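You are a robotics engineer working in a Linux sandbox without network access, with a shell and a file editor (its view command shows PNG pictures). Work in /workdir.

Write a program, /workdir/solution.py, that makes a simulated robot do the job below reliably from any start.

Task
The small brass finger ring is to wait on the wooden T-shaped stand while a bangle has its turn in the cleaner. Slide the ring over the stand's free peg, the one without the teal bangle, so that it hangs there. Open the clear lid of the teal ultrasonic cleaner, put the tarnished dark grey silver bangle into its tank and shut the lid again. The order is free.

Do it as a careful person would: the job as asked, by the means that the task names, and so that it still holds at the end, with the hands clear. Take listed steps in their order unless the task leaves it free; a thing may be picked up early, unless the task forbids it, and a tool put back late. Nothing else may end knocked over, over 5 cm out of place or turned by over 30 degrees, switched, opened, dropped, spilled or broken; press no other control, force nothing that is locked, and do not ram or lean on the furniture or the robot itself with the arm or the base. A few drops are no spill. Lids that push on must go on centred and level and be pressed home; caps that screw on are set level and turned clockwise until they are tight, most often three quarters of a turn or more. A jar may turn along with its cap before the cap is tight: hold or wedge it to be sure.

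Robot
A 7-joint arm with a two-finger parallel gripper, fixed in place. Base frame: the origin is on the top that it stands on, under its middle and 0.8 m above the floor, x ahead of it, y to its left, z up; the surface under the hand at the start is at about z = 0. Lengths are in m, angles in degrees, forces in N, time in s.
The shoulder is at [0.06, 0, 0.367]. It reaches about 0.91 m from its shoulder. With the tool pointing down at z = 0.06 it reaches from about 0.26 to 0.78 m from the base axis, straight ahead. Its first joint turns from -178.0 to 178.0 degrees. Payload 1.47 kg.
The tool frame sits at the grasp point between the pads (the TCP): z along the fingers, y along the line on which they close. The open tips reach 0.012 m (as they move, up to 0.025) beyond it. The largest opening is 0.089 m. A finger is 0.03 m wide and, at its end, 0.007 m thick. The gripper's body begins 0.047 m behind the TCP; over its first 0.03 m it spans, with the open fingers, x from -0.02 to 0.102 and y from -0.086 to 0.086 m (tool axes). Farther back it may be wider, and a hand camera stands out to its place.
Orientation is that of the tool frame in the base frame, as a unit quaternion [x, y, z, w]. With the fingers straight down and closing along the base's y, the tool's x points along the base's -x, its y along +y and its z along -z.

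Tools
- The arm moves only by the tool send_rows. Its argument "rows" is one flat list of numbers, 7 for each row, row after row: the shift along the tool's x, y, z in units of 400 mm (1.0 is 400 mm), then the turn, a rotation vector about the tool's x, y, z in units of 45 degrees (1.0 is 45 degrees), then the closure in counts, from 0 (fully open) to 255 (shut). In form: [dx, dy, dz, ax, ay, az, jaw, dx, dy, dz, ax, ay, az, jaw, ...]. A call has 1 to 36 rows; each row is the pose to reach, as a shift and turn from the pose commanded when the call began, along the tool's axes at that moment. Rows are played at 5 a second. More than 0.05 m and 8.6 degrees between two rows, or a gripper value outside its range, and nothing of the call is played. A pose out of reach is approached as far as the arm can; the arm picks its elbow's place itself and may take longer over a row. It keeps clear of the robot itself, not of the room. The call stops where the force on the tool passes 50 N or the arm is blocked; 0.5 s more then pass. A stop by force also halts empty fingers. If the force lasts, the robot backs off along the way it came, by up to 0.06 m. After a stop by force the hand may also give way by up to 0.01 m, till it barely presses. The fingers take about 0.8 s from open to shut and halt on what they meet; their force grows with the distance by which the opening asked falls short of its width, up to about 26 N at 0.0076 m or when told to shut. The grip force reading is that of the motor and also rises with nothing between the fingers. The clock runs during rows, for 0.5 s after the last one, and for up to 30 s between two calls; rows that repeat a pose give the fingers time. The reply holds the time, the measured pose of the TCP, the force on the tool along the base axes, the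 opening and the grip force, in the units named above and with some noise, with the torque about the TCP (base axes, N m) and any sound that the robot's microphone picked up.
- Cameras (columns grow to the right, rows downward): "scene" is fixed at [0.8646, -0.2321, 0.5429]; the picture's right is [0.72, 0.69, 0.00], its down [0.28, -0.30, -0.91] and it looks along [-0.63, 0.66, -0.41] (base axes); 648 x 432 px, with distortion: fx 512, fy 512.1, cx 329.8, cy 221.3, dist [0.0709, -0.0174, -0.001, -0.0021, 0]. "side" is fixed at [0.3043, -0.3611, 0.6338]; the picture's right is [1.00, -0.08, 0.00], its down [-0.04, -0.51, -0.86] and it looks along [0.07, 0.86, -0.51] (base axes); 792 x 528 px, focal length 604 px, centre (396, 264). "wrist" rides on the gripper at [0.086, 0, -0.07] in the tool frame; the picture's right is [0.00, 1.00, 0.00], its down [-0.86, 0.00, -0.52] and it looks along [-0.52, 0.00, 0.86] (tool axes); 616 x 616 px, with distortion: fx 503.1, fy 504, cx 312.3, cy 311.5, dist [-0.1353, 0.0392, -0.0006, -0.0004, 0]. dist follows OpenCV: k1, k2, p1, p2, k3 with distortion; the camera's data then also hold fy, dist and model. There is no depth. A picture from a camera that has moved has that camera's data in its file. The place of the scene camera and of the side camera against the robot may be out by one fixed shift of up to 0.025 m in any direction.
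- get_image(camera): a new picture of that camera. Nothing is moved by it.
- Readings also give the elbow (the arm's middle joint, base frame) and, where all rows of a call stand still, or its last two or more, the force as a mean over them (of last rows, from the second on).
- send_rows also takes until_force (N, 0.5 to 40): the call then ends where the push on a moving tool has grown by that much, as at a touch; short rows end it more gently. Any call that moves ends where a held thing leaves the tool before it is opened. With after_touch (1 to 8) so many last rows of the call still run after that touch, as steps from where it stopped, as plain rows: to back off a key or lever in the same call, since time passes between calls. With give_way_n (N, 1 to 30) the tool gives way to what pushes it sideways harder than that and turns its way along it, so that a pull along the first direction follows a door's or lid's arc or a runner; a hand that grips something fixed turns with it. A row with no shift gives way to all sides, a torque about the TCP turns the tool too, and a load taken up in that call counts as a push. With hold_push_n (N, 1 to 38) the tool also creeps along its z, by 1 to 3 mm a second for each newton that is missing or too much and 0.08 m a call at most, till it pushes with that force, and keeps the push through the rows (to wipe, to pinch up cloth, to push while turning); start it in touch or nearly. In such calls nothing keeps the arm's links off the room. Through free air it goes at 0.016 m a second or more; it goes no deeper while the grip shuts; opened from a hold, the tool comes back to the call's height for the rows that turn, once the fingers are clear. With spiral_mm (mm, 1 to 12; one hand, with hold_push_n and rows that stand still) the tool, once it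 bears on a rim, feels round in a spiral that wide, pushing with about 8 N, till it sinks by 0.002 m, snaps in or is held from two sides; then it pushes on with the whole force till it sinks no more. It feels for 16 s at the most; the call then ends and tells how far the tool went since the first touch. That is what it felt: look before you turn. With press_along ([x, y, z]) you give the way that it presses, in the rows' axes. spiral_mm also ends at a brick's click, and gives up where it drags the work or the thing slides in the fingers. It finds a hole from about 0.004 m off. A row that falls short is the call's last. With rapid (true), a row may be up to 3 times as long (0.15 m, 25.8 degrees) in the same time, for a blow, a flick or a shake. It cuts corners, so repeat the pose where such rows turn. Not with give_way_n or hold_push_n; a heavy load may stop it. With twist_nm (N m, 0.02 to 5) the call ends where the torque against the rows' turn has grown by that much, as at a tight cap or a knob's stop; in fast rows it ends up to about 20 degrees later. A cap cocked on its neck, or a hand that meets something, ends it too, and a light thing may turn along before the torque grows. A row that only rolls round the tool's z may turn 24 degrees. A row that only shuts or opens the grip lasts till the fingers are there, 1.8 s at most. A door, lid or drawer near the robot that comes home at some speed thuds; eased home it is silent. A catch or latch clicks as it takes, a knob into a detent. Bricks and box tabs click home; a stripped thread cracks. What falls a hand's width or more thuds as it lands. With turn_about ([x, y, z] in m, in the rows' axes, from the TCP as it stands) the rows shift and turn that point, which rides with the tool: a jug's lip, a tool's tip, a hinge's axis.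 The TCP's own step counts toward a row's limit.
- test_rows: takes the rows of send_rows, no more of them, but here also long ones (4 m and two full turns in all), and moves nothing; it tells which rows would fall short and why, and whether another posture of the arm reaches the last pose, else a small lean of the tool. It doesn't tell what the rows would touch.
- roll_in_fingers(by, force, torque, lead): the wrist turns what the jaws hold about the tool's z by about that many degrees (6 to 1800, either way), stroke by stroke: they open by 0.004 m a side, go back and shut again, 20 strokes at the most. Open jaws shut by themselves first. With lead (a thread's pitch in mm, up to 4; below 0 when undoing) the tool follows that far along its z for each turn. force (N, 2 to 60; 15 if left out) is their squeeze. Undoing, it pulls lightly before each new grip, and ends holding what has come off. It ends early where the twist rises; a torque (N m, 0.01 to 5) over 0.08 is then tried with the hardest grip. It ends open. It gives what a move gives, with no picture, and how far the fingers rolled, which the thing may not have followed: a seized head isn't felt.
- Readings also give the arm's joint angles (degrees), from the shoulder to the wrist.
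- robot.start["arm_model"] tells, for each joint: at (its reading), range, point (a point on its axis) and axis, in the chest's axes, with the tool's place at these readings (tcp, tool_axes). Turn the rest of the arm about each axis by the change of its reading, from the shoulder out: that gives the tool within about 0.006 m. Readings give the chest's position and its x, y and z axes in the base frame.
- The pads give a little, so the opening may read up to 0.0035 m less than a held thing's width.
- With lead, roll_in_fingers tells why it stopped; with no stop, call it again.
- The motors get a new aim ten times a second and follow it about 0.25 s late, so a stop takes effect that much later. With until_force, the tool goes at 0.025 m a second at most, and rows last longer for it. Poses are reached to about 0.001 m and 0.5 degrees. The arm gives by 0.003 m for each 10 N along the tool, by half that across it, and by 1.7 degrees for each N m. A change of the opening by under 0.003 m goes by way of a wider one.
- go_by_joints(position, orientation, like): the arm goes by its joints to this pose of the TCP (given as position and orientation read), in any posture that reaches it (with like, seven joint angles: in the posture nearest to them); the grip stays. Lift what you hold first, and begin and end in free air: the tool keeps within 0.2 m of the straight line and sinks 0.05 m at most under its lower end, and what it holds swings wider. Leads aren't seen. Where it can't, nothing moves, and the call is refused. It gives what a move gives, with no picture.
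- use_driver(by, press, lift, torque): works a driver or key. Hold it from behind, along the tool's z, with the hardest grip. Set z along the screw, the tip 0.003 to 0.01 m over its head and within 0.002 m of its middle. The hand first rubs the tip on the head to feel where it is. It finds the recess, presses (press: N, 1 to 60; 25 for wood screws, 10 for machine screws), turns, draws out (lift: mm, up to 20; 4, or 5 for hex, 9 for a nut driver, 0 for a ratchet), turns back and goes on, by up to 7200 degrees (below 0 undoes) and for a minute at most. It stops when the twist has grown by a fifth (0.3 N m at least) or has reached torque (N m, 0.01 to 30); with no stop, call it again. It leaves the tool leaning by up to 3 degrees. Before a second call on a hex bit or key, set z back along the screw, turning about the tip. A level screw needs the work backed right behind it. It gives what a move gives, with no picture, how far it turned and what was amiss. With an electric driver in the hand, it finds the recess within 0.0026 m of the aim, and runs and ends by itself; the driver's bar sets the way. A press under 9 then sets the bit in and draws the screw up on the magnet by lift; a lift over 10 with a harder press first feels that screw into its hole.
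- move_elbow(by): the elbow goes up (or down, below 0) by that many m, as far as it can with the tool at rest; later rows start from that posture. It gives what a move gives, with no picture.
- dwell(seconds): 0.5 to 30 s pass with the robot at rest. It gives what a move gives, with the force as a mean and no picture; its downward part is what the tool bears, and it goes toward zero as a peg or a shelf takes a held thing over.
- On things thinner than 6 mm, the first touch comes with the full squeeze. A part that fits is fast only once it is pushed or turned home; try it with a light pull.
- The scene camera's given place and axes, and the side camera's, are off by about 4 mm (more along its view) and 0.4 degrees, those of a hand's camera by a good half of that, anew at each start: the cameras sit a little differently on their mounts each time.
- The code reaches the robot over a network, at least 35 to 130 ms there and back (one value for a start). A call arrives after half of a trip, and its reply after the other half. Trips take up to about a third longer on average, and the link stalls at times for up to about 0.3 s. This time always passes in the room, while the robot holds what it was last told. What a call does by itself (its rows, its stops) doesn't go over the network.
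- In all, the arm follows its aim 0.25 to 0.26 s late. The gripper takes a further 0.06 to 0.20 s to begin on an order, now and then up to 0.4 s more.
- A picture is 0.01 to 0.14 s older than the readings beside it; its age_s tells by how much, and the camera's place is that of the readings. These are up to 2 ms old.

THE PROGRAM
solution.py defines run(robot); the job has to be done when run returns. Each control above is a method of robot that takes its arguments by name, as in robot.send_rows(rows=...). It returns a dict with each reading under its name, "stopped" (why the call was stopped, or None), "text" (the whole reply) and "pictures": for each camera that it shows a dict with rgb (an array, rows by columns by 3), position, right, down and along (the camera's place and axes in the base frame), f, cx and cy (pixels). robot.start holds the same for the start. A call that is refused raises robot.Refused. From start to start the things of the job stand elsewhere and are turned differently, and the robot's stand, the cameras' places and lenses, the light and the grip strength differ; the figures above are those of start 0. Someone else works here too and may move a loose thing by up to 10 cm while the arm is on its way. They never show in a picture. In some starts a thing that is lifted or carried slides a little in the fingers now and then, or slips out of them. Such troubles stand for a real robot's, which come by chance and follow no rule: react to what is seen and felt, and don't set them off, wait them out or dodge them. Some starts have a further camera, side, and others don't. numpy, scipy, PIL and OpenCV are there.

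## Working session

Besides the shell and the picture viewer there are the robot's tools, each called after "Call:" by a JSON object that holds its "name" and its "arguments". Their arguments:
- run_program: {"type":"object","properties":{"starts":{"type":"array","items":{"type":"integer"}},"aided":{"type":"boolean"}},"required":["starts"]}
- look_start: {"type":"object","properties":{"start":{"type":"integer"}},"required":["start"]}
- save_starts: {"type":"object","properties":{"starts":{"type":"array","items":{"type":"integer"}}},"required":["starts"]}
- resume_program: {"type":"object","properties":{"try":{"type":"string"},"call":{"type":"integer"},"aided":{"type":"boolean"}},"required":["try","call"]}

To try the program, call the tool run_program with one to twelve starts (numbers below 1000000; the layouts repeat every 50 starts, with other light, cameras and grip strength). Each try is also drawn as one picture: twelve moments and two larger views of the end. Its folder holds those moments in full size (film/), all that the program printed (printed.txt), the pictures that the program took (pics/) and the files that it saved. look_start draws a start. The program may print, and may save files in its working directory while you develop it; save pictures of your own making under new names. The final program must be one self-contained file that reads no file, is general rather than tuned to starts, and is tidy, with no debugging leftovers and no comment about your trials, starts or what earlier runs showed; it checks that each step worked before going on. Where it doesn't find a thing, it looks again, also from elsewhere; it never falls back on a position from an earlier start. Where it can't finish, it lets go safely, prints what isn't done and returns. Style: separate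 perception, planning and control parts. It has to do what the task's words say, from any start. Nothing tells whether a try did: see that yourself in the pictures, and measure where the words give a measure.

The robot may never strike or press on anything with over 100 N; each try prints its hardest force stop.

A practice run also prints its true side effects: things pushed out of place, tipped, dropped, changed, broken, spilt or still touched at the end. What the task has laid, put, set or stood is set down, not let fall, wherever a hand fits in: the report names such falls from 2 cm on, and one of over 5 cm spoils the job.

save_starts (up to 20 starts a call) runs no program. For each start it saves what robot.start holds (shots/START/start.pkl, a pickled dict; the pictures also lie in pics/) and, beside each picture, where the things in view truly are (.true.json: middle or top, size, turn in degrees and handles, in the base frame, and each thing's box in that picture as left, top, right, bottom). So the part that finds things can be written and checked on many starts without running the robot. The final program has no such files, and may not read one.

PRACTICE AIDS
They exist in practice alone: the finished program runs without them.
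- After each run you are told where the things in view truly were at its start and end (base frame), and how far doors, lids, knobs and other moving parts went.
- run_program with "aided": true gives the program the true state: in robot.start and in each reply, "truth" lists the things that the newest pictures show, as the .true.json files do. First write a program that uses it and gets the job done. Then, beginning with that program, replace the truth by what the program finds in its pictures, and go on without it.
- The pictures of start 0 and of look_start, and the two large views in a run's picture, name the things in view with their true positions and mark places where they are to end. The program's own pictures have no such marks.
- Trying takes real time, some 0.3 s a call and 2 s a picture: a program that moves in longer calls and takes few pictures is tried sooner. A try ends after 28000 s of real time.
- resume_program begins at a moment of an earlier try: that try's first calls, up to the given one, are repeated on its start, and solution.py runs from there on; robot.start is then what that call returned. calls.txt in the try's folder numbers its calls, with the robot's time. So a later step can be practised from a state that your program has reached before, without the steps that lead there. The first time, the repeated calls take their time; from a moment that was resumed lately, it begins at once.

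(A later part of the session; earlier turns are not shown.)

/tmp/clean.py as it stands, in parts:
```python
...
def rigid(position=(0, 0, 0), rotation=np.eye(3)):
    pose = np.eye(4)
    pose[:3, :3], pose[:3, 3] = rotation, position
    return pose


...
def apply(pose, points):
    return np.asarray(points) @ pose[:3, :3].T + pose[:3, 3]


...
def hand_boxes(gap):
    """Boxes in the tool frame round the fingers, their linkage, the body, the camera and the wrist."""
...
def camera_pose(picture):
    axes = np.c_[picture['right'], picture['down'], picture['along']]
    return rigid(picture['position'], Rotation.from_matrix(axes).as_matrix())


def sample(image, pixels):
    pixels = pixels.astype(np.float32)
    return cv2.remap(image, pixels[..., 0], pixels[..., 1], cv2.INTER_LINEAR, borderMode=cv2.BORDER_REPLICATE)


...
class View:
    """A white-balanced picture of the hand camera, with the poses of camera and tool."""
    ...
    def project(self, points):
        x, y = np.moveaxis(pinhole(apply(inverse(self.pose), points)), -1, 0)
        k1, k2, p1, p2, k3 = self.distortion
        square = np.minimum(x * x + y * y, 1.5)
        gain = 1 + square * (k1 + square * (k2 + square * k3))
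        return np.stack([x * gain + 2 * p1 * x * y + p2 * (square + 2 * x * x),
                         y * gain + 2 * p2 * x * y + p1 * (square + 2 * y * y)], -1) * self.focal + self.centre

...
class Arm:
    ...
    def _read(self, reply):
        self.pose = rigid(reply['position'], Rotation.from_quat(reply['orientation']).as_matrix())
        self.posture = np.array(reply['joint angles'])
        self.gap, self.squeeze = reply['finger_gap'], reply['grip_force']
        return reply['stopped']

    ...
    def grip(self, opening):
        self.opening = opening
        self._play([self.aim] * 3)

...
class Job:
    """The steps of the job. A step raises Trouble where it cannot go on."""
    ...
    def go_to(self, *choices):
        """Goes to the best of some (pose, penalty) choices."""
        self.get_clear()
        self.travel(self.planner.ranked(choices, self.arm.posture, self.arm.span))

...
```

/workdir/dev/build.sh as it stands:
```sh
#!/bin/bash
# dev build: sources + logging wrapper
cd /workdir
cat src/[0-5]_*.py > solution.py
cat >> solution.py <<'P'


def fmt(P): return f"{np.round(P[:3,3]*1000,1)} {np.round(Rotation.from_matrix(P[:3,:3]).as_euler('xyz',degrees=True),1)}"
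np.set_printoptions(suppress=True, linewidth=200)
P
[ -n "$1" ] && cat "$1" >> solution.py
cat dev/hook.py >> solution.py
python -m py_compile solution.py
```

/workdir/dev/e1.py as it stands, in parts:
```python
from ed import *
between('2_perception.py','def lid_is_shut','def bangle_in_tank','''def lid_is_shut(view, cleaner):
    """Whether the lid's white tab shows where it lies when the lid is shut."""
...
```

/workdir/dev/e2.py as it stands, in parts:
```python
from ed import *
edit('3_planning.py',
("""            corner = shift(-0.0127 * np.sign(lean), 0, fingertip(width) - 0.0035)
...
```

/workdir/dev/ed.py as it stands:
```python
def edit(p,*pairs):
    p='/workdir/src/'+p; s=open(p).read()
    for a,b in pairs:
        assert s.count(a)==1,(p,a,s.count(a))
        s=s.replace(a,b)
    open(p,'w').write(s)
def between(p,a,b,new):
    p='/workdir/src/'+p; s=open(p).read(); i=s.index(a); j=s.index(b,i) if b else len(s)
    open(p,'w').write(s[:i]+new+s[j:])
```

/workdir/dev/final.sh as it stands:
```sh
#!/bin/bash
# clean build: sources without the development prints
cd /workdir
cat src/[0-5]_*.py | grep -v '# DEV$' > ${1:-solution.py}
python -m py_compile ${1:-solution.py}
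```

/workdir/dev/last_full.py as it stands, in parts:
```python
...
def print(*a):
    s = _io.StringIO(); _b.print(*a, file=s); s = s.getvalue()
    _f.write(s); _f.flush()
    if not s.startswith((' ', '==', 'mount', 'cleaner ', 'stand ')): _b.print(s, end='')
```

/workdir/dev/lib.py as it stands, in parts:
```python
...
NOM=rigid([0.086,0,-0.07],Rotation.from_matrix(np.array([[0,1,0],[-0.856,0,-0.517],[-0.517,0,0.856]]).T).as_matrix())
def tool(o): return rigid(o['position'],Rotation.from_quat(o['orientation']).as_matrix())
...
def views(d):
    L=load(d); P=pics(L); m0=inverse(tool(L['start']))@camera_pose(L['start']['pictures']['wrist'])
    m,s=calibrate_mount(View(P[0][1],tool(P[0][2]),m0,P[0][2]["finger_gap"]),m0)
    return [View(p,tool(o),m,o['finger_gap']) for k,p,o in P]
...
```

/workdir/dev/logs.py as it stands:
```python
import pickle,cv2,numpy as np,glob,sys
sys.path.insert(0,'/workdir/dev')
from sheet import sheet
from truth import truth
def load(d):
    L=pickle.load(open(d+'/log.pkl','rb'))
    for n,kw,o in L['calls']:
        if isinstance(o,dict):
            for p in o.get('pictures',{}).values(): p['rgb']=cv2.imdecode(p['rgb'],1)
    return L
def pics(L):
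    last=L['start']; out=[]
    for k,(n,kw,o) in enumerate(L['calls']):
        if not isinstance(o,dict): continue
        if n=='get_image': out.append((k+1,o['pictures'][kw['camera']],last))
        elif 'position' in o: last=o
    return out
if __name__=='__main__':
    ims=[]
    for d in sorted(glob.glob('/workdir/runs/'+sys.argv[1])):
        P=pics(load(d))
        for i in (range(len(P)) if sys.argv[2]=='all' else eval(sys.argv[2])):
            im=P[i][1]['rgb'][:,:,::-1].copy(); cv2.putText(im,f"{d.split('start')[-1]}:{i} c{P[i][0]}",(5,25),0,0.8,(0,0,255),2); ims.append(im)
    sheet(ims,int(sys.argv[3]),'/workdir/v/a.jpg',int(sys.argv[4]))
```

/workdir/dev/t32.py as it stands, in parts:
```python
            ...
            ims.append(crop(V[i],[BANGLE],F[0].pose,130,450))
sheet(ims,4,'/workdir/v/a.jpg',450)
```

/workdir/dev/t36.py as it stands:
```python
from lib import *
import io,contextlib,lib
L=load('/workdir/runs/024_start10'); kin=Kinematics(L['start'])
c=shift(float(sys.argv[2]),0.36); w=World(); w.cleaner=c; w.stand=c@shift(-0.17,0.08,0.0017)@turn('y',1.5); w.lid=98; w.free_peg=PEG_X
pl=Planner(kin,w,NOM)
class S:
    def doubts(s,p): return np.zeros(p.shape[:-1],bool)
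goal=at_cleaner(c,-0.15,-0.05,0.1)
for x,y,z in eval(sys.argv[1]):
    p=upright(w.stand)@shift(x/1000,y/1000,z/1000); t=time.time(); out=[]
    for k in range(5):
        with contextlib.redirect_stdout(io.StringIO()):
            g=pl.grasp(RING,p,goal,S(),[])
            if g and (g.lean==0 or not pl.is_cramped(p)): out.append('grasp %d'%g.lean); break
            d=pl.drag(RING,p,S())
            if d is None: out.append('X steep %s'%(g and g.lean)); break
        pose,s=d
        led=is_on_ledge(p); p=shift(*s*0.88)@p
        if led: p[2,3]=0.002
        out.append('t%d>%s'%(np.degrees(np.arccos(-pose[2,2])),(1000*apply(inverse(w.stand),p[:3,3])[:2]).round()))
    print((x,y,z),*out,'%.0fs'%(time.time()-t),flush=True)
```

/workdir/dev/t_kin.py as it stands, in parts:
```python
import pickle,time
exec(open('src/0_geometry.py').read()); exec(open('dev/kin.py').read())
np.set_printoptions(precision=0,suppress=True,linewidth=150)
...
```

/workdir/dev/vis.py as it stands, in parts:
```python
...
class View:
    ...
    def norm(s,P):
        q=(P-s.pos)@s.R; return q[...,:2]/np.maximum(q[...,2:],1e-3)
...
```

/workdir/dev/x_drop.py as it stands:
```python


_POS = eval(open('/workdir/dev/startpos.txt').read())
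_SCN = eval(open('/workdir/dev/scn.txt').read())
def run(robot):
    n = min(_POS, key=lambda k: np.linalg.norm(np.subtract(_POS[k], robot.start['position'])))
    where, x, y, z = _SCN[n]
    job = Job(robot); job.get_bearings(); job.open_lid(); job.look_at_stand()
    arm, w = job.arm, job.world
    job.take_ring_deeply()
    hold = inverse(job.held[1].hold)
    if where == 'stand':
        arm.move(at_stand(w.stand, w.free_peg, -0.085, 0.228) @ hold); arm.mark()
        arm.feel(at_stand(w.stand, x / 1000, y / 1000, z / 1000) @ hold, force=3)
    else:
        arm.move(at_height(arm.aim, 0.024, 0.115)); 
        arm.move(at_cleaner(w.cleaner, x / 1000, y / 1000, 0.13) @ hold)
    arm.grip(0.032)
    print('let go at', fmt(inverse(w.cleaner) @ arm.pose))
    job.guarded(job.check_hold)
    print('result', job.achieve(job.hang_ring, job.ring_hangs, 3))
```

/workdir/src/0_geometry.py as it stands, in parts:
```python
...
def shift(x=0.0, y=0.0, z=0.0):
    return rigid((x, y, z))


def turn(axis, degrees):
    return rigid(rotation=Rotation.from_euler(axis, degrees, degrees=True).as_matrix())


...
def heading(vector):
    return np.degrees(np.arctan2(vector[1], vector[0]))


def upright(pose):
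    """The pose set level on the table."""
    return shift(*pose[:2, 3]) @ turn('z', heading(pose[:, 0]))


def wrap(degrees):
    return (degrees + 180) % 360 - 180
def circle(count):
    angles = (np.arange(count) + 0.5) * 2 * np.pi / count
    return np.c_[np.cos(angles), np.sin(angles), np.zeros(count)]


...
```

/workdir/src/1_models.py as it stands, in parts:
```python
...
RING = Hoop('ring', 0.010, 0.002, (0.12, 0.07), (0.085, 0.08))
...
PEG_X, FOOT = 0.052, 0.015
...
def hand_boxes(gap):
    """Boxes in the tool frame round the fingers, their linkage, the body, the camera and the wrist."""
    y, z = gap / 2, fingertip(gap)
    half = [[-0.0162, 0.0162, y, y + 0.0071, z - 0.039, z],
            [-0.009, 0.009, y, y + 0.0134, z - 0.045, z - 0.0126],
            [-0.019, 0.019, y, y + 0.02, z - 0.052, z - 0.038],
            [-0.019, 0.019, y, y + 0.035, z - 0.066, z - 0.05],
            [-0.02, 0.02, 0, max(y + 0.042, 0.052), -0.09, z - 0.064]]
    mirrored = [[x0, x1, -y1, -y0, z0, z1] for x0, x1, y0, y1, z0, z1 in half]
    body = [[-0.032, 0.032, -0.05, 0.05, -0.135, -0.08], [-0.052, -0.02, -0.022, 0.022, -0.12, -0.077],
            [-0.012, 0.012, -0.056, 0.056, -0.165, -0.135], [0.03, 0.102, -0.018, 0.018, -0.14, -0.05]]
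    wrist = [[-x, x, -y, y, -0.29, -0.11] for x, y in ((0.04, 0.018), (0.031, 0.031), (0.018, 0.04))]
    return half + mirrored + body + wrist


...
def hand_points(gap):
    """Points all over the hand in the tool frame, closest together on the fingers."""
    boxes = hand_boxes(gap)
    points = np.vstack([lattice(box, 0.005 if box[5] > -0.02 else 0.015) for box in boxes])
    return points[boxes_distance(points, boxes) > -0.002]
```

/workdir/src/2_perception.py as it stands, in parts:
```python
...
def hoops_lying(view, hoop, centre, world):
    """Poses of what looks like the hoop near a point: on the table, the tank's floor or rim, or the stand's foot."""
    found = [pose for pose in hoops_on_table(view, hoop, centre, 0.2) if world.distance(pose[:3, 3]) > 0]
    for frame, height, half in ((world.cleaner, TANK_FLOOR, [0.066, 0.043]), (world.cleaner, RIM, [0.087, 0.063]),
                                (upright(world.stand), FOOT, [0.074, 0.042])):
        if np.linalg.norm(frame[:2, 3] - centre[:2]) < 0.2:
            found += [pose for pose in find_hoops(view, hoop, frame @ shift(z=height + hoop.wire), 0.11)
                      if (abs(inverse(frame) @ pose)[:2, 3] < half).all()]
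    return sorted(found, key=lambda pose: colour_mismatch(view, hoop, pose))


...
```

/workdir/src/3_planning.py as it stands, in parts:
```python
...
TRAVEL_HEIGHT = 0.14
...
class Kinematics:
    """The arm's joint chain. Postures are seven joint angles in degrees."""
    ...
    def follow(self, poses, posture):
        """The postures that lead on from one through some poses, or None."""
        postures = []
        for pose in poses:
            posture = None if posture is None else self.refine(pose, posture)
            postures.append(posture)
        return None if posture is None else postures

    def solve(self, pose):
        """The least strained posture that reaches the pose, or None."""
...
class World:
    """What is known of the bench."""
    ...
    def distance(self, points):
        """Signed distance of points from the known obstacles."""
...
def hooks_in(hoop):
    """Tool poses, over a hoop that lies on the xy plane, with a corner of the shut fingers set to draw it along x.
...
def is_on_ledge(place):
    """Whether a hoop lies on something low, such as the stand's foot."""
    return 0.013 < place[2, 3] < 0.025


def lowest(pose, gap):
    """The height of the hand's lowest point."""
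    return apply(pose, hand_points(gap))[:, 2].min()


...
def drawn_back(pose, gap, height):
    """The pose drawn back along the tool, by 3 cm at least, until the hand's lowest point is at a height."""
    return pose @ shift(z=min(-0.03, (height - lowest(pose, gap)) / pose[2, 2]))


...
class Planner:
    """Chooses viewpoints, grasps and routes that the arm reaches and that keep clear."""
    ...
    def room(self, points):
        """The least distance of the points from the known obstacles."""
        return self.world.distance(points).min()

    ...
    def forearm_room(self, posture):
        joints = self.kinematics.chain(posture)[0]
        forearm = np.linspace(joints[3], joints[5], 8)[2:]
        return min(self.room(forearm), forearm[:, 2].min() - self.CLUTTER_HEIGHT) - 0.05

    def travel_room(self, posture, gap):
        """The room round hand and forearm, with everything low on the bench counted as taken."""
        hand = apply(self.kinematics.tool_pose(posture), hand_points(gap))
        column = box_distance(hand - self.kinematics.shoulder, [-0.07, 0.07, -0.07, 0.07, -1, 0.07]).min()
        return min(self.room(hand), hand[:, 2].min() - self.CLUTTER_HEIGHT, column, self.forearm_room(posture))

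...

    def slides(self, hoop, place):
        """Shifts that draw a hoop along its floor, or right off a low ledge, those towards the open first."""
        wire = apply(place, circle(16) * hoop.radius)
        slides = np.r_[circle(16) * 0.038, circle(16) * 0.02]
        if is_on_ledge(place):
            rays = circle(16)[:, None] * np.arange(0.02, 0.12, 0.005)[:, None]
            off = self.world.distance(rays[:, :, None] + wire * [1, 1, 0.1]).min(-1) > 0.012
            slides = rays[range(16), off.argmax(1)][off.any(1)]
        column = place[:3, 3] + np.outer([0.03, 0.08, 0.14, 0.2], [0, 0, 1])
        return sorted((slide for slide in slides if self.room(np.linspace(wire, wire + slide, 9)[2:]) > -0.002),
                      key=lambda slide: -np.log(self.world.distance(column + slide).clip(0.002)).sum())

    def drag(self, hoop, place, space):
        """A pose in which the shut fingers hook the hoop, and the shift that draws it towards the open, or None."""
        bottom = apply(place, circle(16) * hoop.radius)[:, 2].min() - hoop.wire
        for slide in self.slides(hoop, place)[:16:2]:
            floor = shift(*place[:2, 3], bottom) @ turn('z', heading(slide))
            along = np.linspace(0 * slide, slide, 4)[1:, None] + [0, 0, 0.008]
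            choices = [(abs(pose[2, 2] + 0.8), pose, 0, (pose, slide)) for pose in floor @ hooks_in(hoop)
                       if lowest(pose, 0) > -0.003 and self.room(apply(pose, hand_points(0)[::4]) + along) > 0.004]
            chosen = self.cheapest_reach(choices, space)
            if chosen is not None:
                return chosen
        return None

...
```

```bash
cd /workdir && cat > dev/x_hand.py <<'E'


def run(robot):
    job = Job(robot); arm = job.arm
    p = robot.start['pictures']['side']; cam = camera_pose(p)
    for axis in (0, 1):
        a = cam[:3, 2]; r = cam[:3, 0]; d = cam[:3, 1]
        R = np.c_[-a, r, np.cross(-a, r)] if axis == 0 else np.c_[r, a, np.cross(r, a)]
        if R[2, 2] > 0: R = R @ np.diag([1, -1, -1])
        pose = rigid(cam[:3, 3] + 0.42 * a + 0.09 * d, R)
        job.go_to((pose, 0))
        for g in ((0.0889, 0.06, 0.0325, 0.02, 0) if axis == 0 else (0.0325,)):
            arm.grip(g); arm._read(robot.dwell(seconds=1)); robot.get_image(camera='side')
E
dev/build.sh dev/x_hand.py
```

```text
(no output)
```

Call:
{"name": "run_program", "arguments": {"starts": [0]}}

```text
start 0: the program ran to its end; ended at 31 s after 25 calls; force stops 0; side effects: none; picture: runs/039_start0/film.png
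truly, at the start (base frame, m): grimy brass ring middle [0.384, 0.232, 0.002], turned 72.0 degrees; right peg of the stand top [0.447, 0.43, 0.215], turned 0.0 degrees; cleaner's lid middle [0.56, 0.358, 0.095], turned to -0.0 degrees (shut 0.0, open 100.0); grimy silver bangle middle [0.461, 0.187, 0.002], turned -96.0 degrees; cleaner's tank top [0.56, 0.36, 0.035], turned 0.0 degrees; enamelled bangle middle [0.343, 0.444, 0.191], turned 0.0 degrees; findings dish middle [0.34, 0.16, 0.014], turned 0.0 degrees; ear wire middle [0.411, 0.125, 0.001], turned 64.0 degrees
truly, at the end (base frame, m): grimy brass ring middle [0.384, 0.232, 0.002], turned 72.0 degrees; right peg of the stand top [0.447, 0.43, 0.215], turned 0.0 degrees; cleaner's lid middle [0.56, 0.358, 0.095], turned to -0.0 degrees (shut 0.0, open 100.0); grimy silver bangle middle [0.461, 0.187, 0.002], turned -96.0 degrees; findings dish middle [0.34, 0.16, 0.014], turned 0.0 degrees; silver thread spool middle [0.209, 0.187, 0.012], turned -178.0 degrees
truly, parts that move: cleaner's lid turns from 0 (shut) to 100 (open) degrees: -0 at the start, -0 to -0 on the way, -0 at the end
```

```bash
cd /workdir/dev && cat > t37.py <<'E'
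from lib import *
L=load('/workdir/runs/039_start0'); ims=[]
for n,(k,p,o) in enumerate(pics(L)):
    T=tool(o); g=o['finger_gap']; v=View(p,np.eye(4),camera_pose(p),g)
    s=0.0004; a,b=np.meshgrid(np.arange(-0.11,0.11,s),np.arange(-0.2,0.04,s))
    side=n==5
    pts=np.stack([a,0*a,b] if side else [0*a,a,b],-1)
    im=sample(p['rgb'],v.project(apply(T,pts)))[:,:,::-1].copy()
    im=(255*(im/255)**0.55).astype(np.uint8)
    for bx in hand_boxes(g):
        u=bx[0:2] if side else bx[2:4]
        cv2.rectangle(im,(int((u[0]+0.11)/s),int((bx[4]+0.2)/s)),(int((u[1]+0.11)/s),int((bx[5]+0.2)/s)),(0,0,255),1)
    cv2.putText(im,'%.4f'%g,(5,20),0,0.7,(0,255,255),2); ims.append(im)
cv2.imwrite('/workdir/v/a.jpg',np.vstack([np.hstack(ims[:3]),np.hstack(ims[3:])]))
E
python t37.py
```

```text
(no output)
```

View /workdir/v/a.jpg

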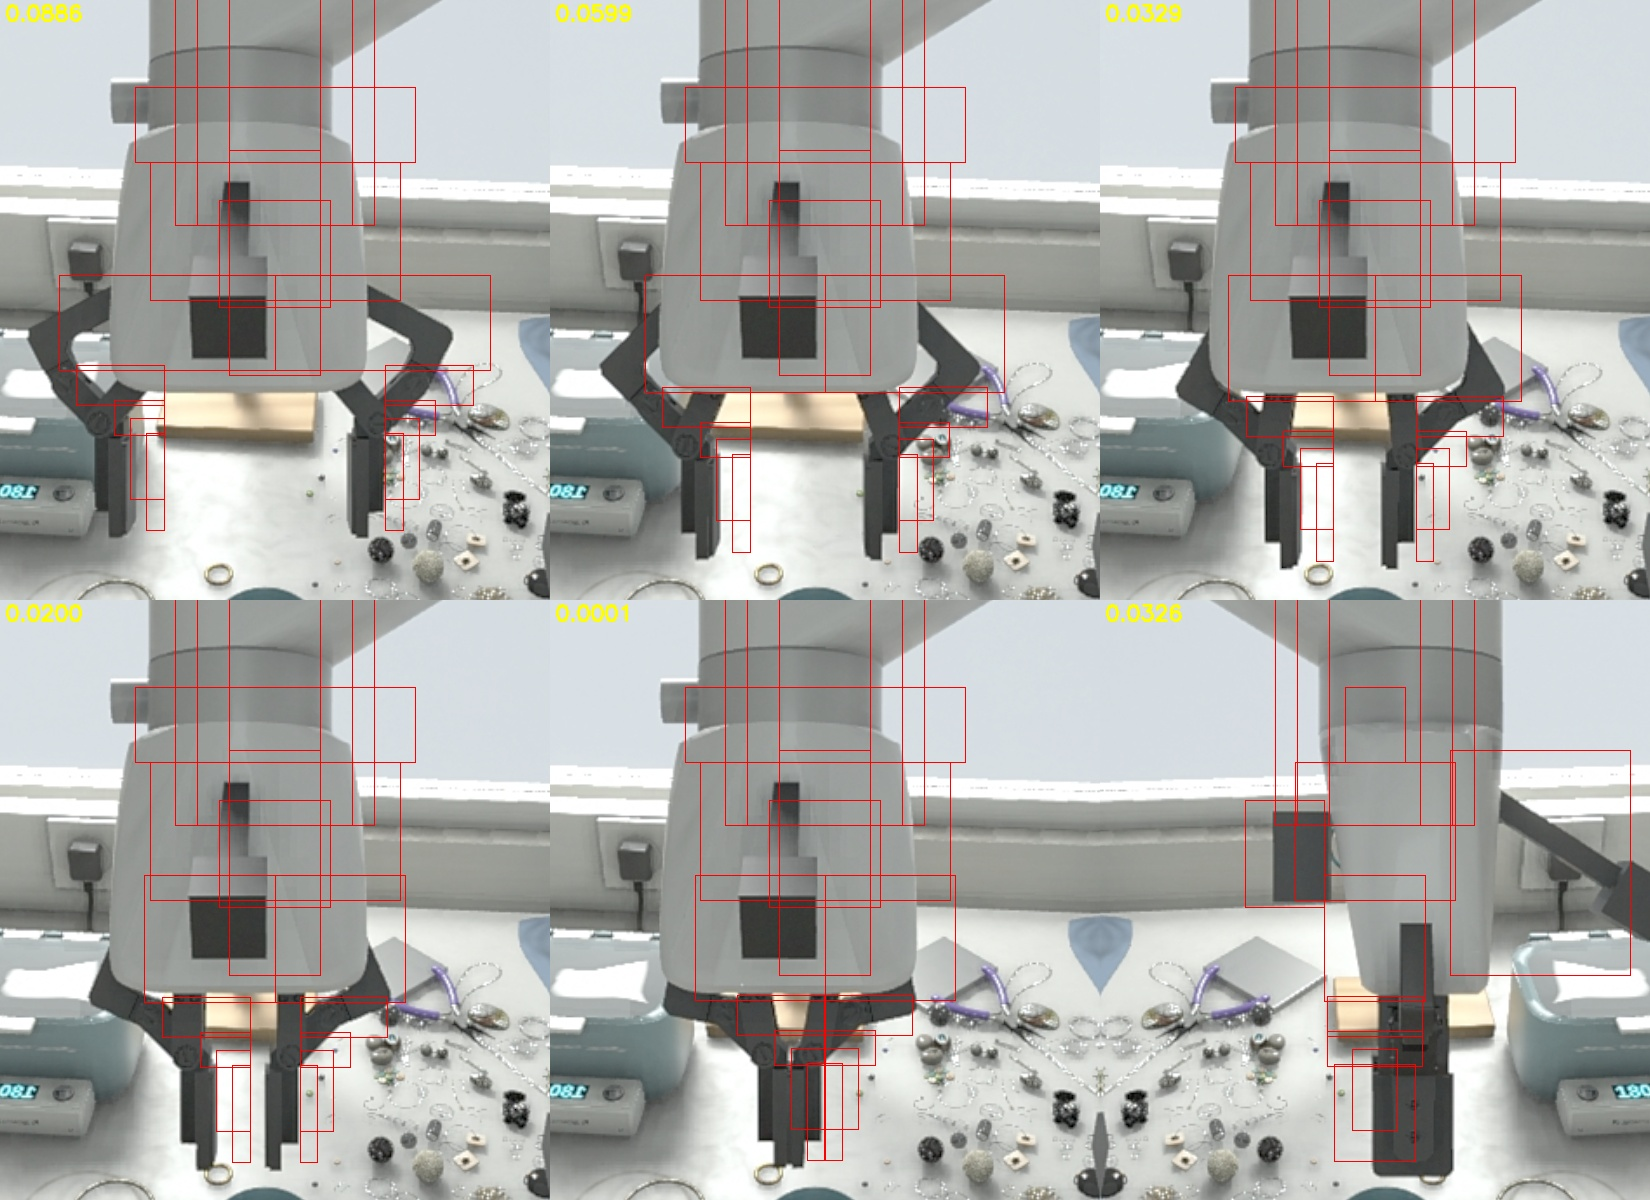

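```bash
cd /workdir && python - <<'E'
import sys; sys.path.insert(0,'dev')
from ed import *
between('1_models.py','''            [-0.02, 0.02, 0, max(y + 0.042, 0.052), -0.09, z - 0.064]]''','''    wrist = [[''','''            [-0.019, 0.019, 0, max(y + 0.026, 0.052), -0.09, z - 0.064],
            [-0.008, 0.008, 0, 0.78 * y + 0.053, -0.09, z - 0.063]]
    pairs = [[x0, x1, *sorted((side * y0, side * y1)), z0, z1] for x0, x1, y0, y1, z0, z1 in half for side in (1, -1)]
    body = [[-0.032, 0.032, -0.05, 0.05, -0.135, -0.08], [-0.056, -0.02, -0.022, 0.022, -0.12, -0.08],
            [-0.012, 0.012, -0.054, 0.054, -0.172, -0.135], [0, 0.03, -0.04, 0.04, -0.08, -0.046],
            [0.03, 0.102, -0.018, 0.018, -0.14, -0.05]]
''')
edit('1_models.py',('return half + mirrored + body + wrist','return pairs + body + wrist'))
edit('2_perception.py',('upright(world.stand), FOOT','world.stand, FOOT'))
edit('0_geometry.py',('''def upright(pose):
    """The pose set level on the table."""
    return shift(*pose[:2, 3]) @ turn('z', heading(pose[:, 0]))


''',''))
between('3_planning.py','    def slides(self, hoop, place):','    def drag(self','''    def slides(self, hoop, place, space):
        """Shifts that draw a hoop along its floor, or right off a low ledge, onto bare ground; the best first."""
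        def crowding(slide):
            patch = np.vstack([apply(place, circle(24) * hoop.width * size) + slide for size in (0.3, 0.6, 0.9)])
            patch = patch[self.world.distance(patch) > 0]
            column = place[:3, 3] + slide + np.outer([0.03, 0.08, 0.14, 0.2], [0, 0, 1])
            doubt = space.doubts(patch).sum() / max(len(patch), 1)
            return doubt > 0.4, 10 * doubt - np.log(self.world.distance(column).clip(0.002)).sum()

        wire = apply(place, circle(16) * hoop.radius)
        slides = np.r_[circle(16) * 0.038, circle(16) * 0.02]
        if is_on_ledge(place):
            rays = circle(16)[:, None] * np.arange(0.02, 0.12, 0.005)[:, None]
            off = self.world.distance(rays[:, :, None] + wire * [1, 1, 0.1]).min(-1) > 0.012
            slides = rays[range(16), off.argmax(1)][off.any(1)]
        free = [slide for slide in slides if self.room(np.linspace(wire, wire + slide, 9)[2:]) > -0.002]
        return [slide for slide in sorted(free, key=crowding) if not crowding(slide)[0]]

''')
edit('3_planning.py',('self.slides(hoop, place)[:16:2]','self.slides(hoop, place, space)[:16:2]'))
E
cd dev; sed -i 's/p=upright(w.stand)@shift(x\/1000,y\/1000,z\/1000)/p=shift(*apply(w.stand,[x\/1000,y\/1000,z\/1000]))/' t36.py; python t37.py
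cat > t38.py <<'E'
from lib import *
import collections
L=load('/workdir/runs/024_start10'); kin=Kinematics(L['start'])
c=shift(float(sys.argv[2]),0.36); w=World(); w.cleaner=c; w.stand=c@shift(-0.17,0.08,0.0017)@turn('y',1.5); w.lid=98; w.free_peg=PEG_X
pl=Planner(kin,w,NOM)
class S:
    def doubts(s,p): return np.zeros(p.shape[:-1],bool)
print(len(hooks_in(RING)), np.round(np.percentile(np.degrees(np.arccos(-hooks_in(RING)[:,2,2])),[0,25,50,75,100])))
for x,y,z in eval(sys.argv[1]):
    p=shift(*apply(w.stand,[x/1000,y/1000,z/1000])); print((x,y,z))
    for slide in pl.slides(RING,p,S())[:5]:
        C=collections.Counter(); floor=shift(*p[:2,3],p[2,3]-0.002)@turn('z',heading(slide)); bestroom=-1
        for pose in floor@hooks_in(RING):
            hand=apply(pose,hand_points(0))
            if lowest(pose,0)<=-0.003: C['low']+=1; continue
            r=pl.room(np.vstack([hand+[0,0,0.006]]+[hand-b*pose[:3,2] for b in (0.02,0.05,0.09)])); bestroom=max(bestroom,r)
            if r<=0.004: C['room']+=1; continue
            if pl.room(hand[::4]+np.linspace(0*slide,slide,4)[1:,None]+[0,0,0.008])<=0.004: C['path']+=1; continue
            po=kin.follow([pose,drawn_back(pose,0,TRAVEL_HEIGHT)],kin.solve(pose))
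            if not po: C['ik']+=1; continue
            if pl.forearm_room(po[0])<=0: C['forearm']+=1; continue
            if pl.travel_room(po[1],0)<=0.012: C['top']+=1; continue
            C['ok']+=1
        print('  ',(slide*1000).round(),dict(C),round(bestroom,4))
E
python t38.py "[(0,-10,17),(35,-10,17),(-40,-20,17)]" 0.51
```

```text
354 [12. 37. 48. 62. 72.]
(0, -10, 17)
   [-96.  64.   0.] {'room': 298, 'path': 12, 'ok': 1, 'low': 41, 'ik': 2} 0.0055
   [96. 64.  0.] {'room': 296, 'path': 17, 'low': 41} 0.0058
   [-50.  75.   0.] {'room': 299, 'path': 14, 'low': 41} 0.0055
   [50. 75.  0.] {'room': 291, 'path': 22, 'low': 41} 0.0058
   [ 11. -54.   0.] {'room': 307, 'low': 41, 'forearm': 2, 'ik': 1, 'ok': 3} 0.0055
(35, -10, 17)
   [50. 75.  0.] {'room': 300, 'path': 13, 'low': 41} 0.0058
   [16. 78.  0.] {'room': 304, 'path': 9, 'low': 41} 0.0056
   [-11. -54.   0.] {'room': 312, 'low': 41, 'ok': 1} 0.0055
   [-16.  78.   0.] {'room': 305, 'path': 8, 'low': 41} 0.0053
   [-36. -54.   0.] {'room': 313, 'low': 41} 0.0016
(-40, -20, 17)
   [-18.  88.   0.] {'path': 41, 'forearm': 1, 'room': 259, 'ik': 8, 'ok': 4, 'low': 41} 0.0057
   [-53.  79.   0.] {'path': 24, 'forearm': 4, 'room': 268, 'ik': 8, 'ok': 8, 'low': 41, 'top': 1} 0.0056
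   [ 67. -44.   0.] {'room': 269, 'top': 5, 'path': 11, 'ok': 16, 'forearm': 3, 'low': 41, 'ik': 9} 0.0058
   [18. 88.  0.] {'room': 263, 'top': 1, 'path': 48, 'low': 41, 'ok': 1} 0.0057
   [ 31. -46.   0.] {'room': 276, 'ok': 15, 'top': 7, 'low': 41, 'path': 8, 'ik': 7} 0.0057
```

```bash
cd /workdir && python - <<'E'
import sys; sys.path.insert(0,'dev')
from ed import *
edit('3_planning.py',
('''            return doubt > 0.4, 10 * doubt - np.log(self.world.distance(column).clip(0.002)).sum()
''','''            reach = np.linalg.norm(column[0] - self.kinematics.shoulder)
            return doubt > 0.4, 10 * doubt + 30 * reach - np.log(self.world.distance(column).clip(0.002)).sum()
'''),
('self.slides(hoop, place, space)[:16:2]','self.slides(hoop, place, space)[:12]'))
E
cd dev; python t36.py "[(0,-10,17),(35,-10,17),(-40,-20,17),(55,-30,17),(55,-60,2),(65,-75,2),(75,-90,2),(70,-110,2),(0,-60,2),(-50,-60,2)]" 0.51 & python t36.py "[(0,-10,17),(35,-10,17),(-40,-20,17),(55,-30,17),(55,-60,2),(65,-75,2),(75,-90,2),(70,-110,2),(0,-60,2),(-50,-60,2)]" 0.61 > /tmp/o2; wait; cat /tmp/o2
```

```text
(0, -10, 17) t51>[-73. -59.] t36>[-79. -92.] grasp 0 21s
(35, -10, 17) t48>[-38. -59.] t36>[-44. -92.] grasp 0 18s
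(-40, -20, 17) t48>[-66. -60.] t32>[-73. -93.] grasp 0 19s
(55, -30, 17) t41>[ 33. -63.] t41>[ 15. -91.] grasp 0 12s
(55, -60, 2) t41>[ 36. -88.] t16>[  18. -116.] grasp 0 16s
(65, -75, 2) t37>[ 37. -94.] t36>[  19. -121.] grasp 0 15s
(75, -90, 2) X steep None 22s
(70, -110, 2) t48>[  37. -117.] grasp 0 7s
(0, -60, 2) t36>[ -7. -93.] grasp 0 11s
(-50, -60, 2) t32>[-57. -93.] grasp 0 8s
(0, -10, 17) t51>[-73. -59.] t32>[-79. -92.] grasp 0 18s
(35, -10, 17) t48>[-38. -59.] t41>[-44. -92.] grasp 0 15s
(-40, -20, 17) t48>[-66. -60.] t32>[-73. -93.] grasp 0 17s
(55, -30, 17) t41>[ 33. -63.] t32>[ 15. -91.] grasp 0 15s
(55, -60, 2) t41>[ 36. -88.] t16>[  18. -116.] grasp 0 14s
(65, -75, 2) t37>[ 37. -94.] t16>[   9. -112.] grasp 0 13s
(75, -90, 2) X steep None 22s
(70, -110, 2) t48>[  37. -117.] grasp 0 8s
(0, -60, 2) t36>[ -7. -93.] grasp 0 11s
(-50, -60, 2) t32>[-57. -93.] grasp 0 8s
```

```bash
cd /workdir/dev; P="[(70,-90,2),(70,-100,2),(70,-120,2),(70,-75,2),(70,-60,2),(65,-90,2),(60,-100,2),(72,-135,2),(85,-150,2)]"; python t36.py "$P" 0.51 & python t36.py "$P" 0.61 > /tmp/o2; wait; cat /tmp/o2
```

```text
(70, -90, 2) t41>[ 37. -83.] t16>[  19. -111.] grasp 0 22s
(70, -100, 2) t41>[ 37. -93.] t36>[  19. -121.] grasp 0 21s
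(70, -120, 2) grasp 0 1s
(70, -75, 2) t48>[ 37. -68.] t37>[ 19. -96.] grasp 0 19s
(70, -60, 2) X steep None 24s
(65, -90, 2) t37>[  37. -109.] grasp 0 5s
(60, -100, 2) t41>[  32. -119.] grasp 0 7s
(72, -135, 2) grasp 0 1s
(85, -150, 2) grasp 0 1s
(70, -90, 2) t41>[ 37. -83.] t16>[  19. -111.] grasp 0 22s
(70, -100, 2) t41>[ 37. -93.] t16>[   9. -112.] grasp 0 19s
(70, -120, 2) grasp 0 0s
(70, -75, 2) t48>[ 37. -68.] t37>[ 19. -96.] grasp 0 18s
(70, -60, 2) X steep None 26s
(65, -90, 2) t37>[  37. -109.] grasp 0 5s
(60, -100, 2) t41>[  32. -119.] grasp 0 5s
(72, -135, 2) grasp 0 0s
(85, -150, 2) grasp 0 0s
```

```bash
cd /workdir && echo "{3:('cleaner',-102,-10,0),8:('stand',10,-30,100),11:('stand',52,-70,222),12:('cleaner',-104,-20,0),13:('stand',-5,-25,100),14:('stand',30,-30,110)}" > dev/scn.txt && dev/build.sh dev/x_drop.py && dev/final.sh /tmp/clean.py && python dev/lint.py /tmp/clean.py
```

```text
unused def run
```

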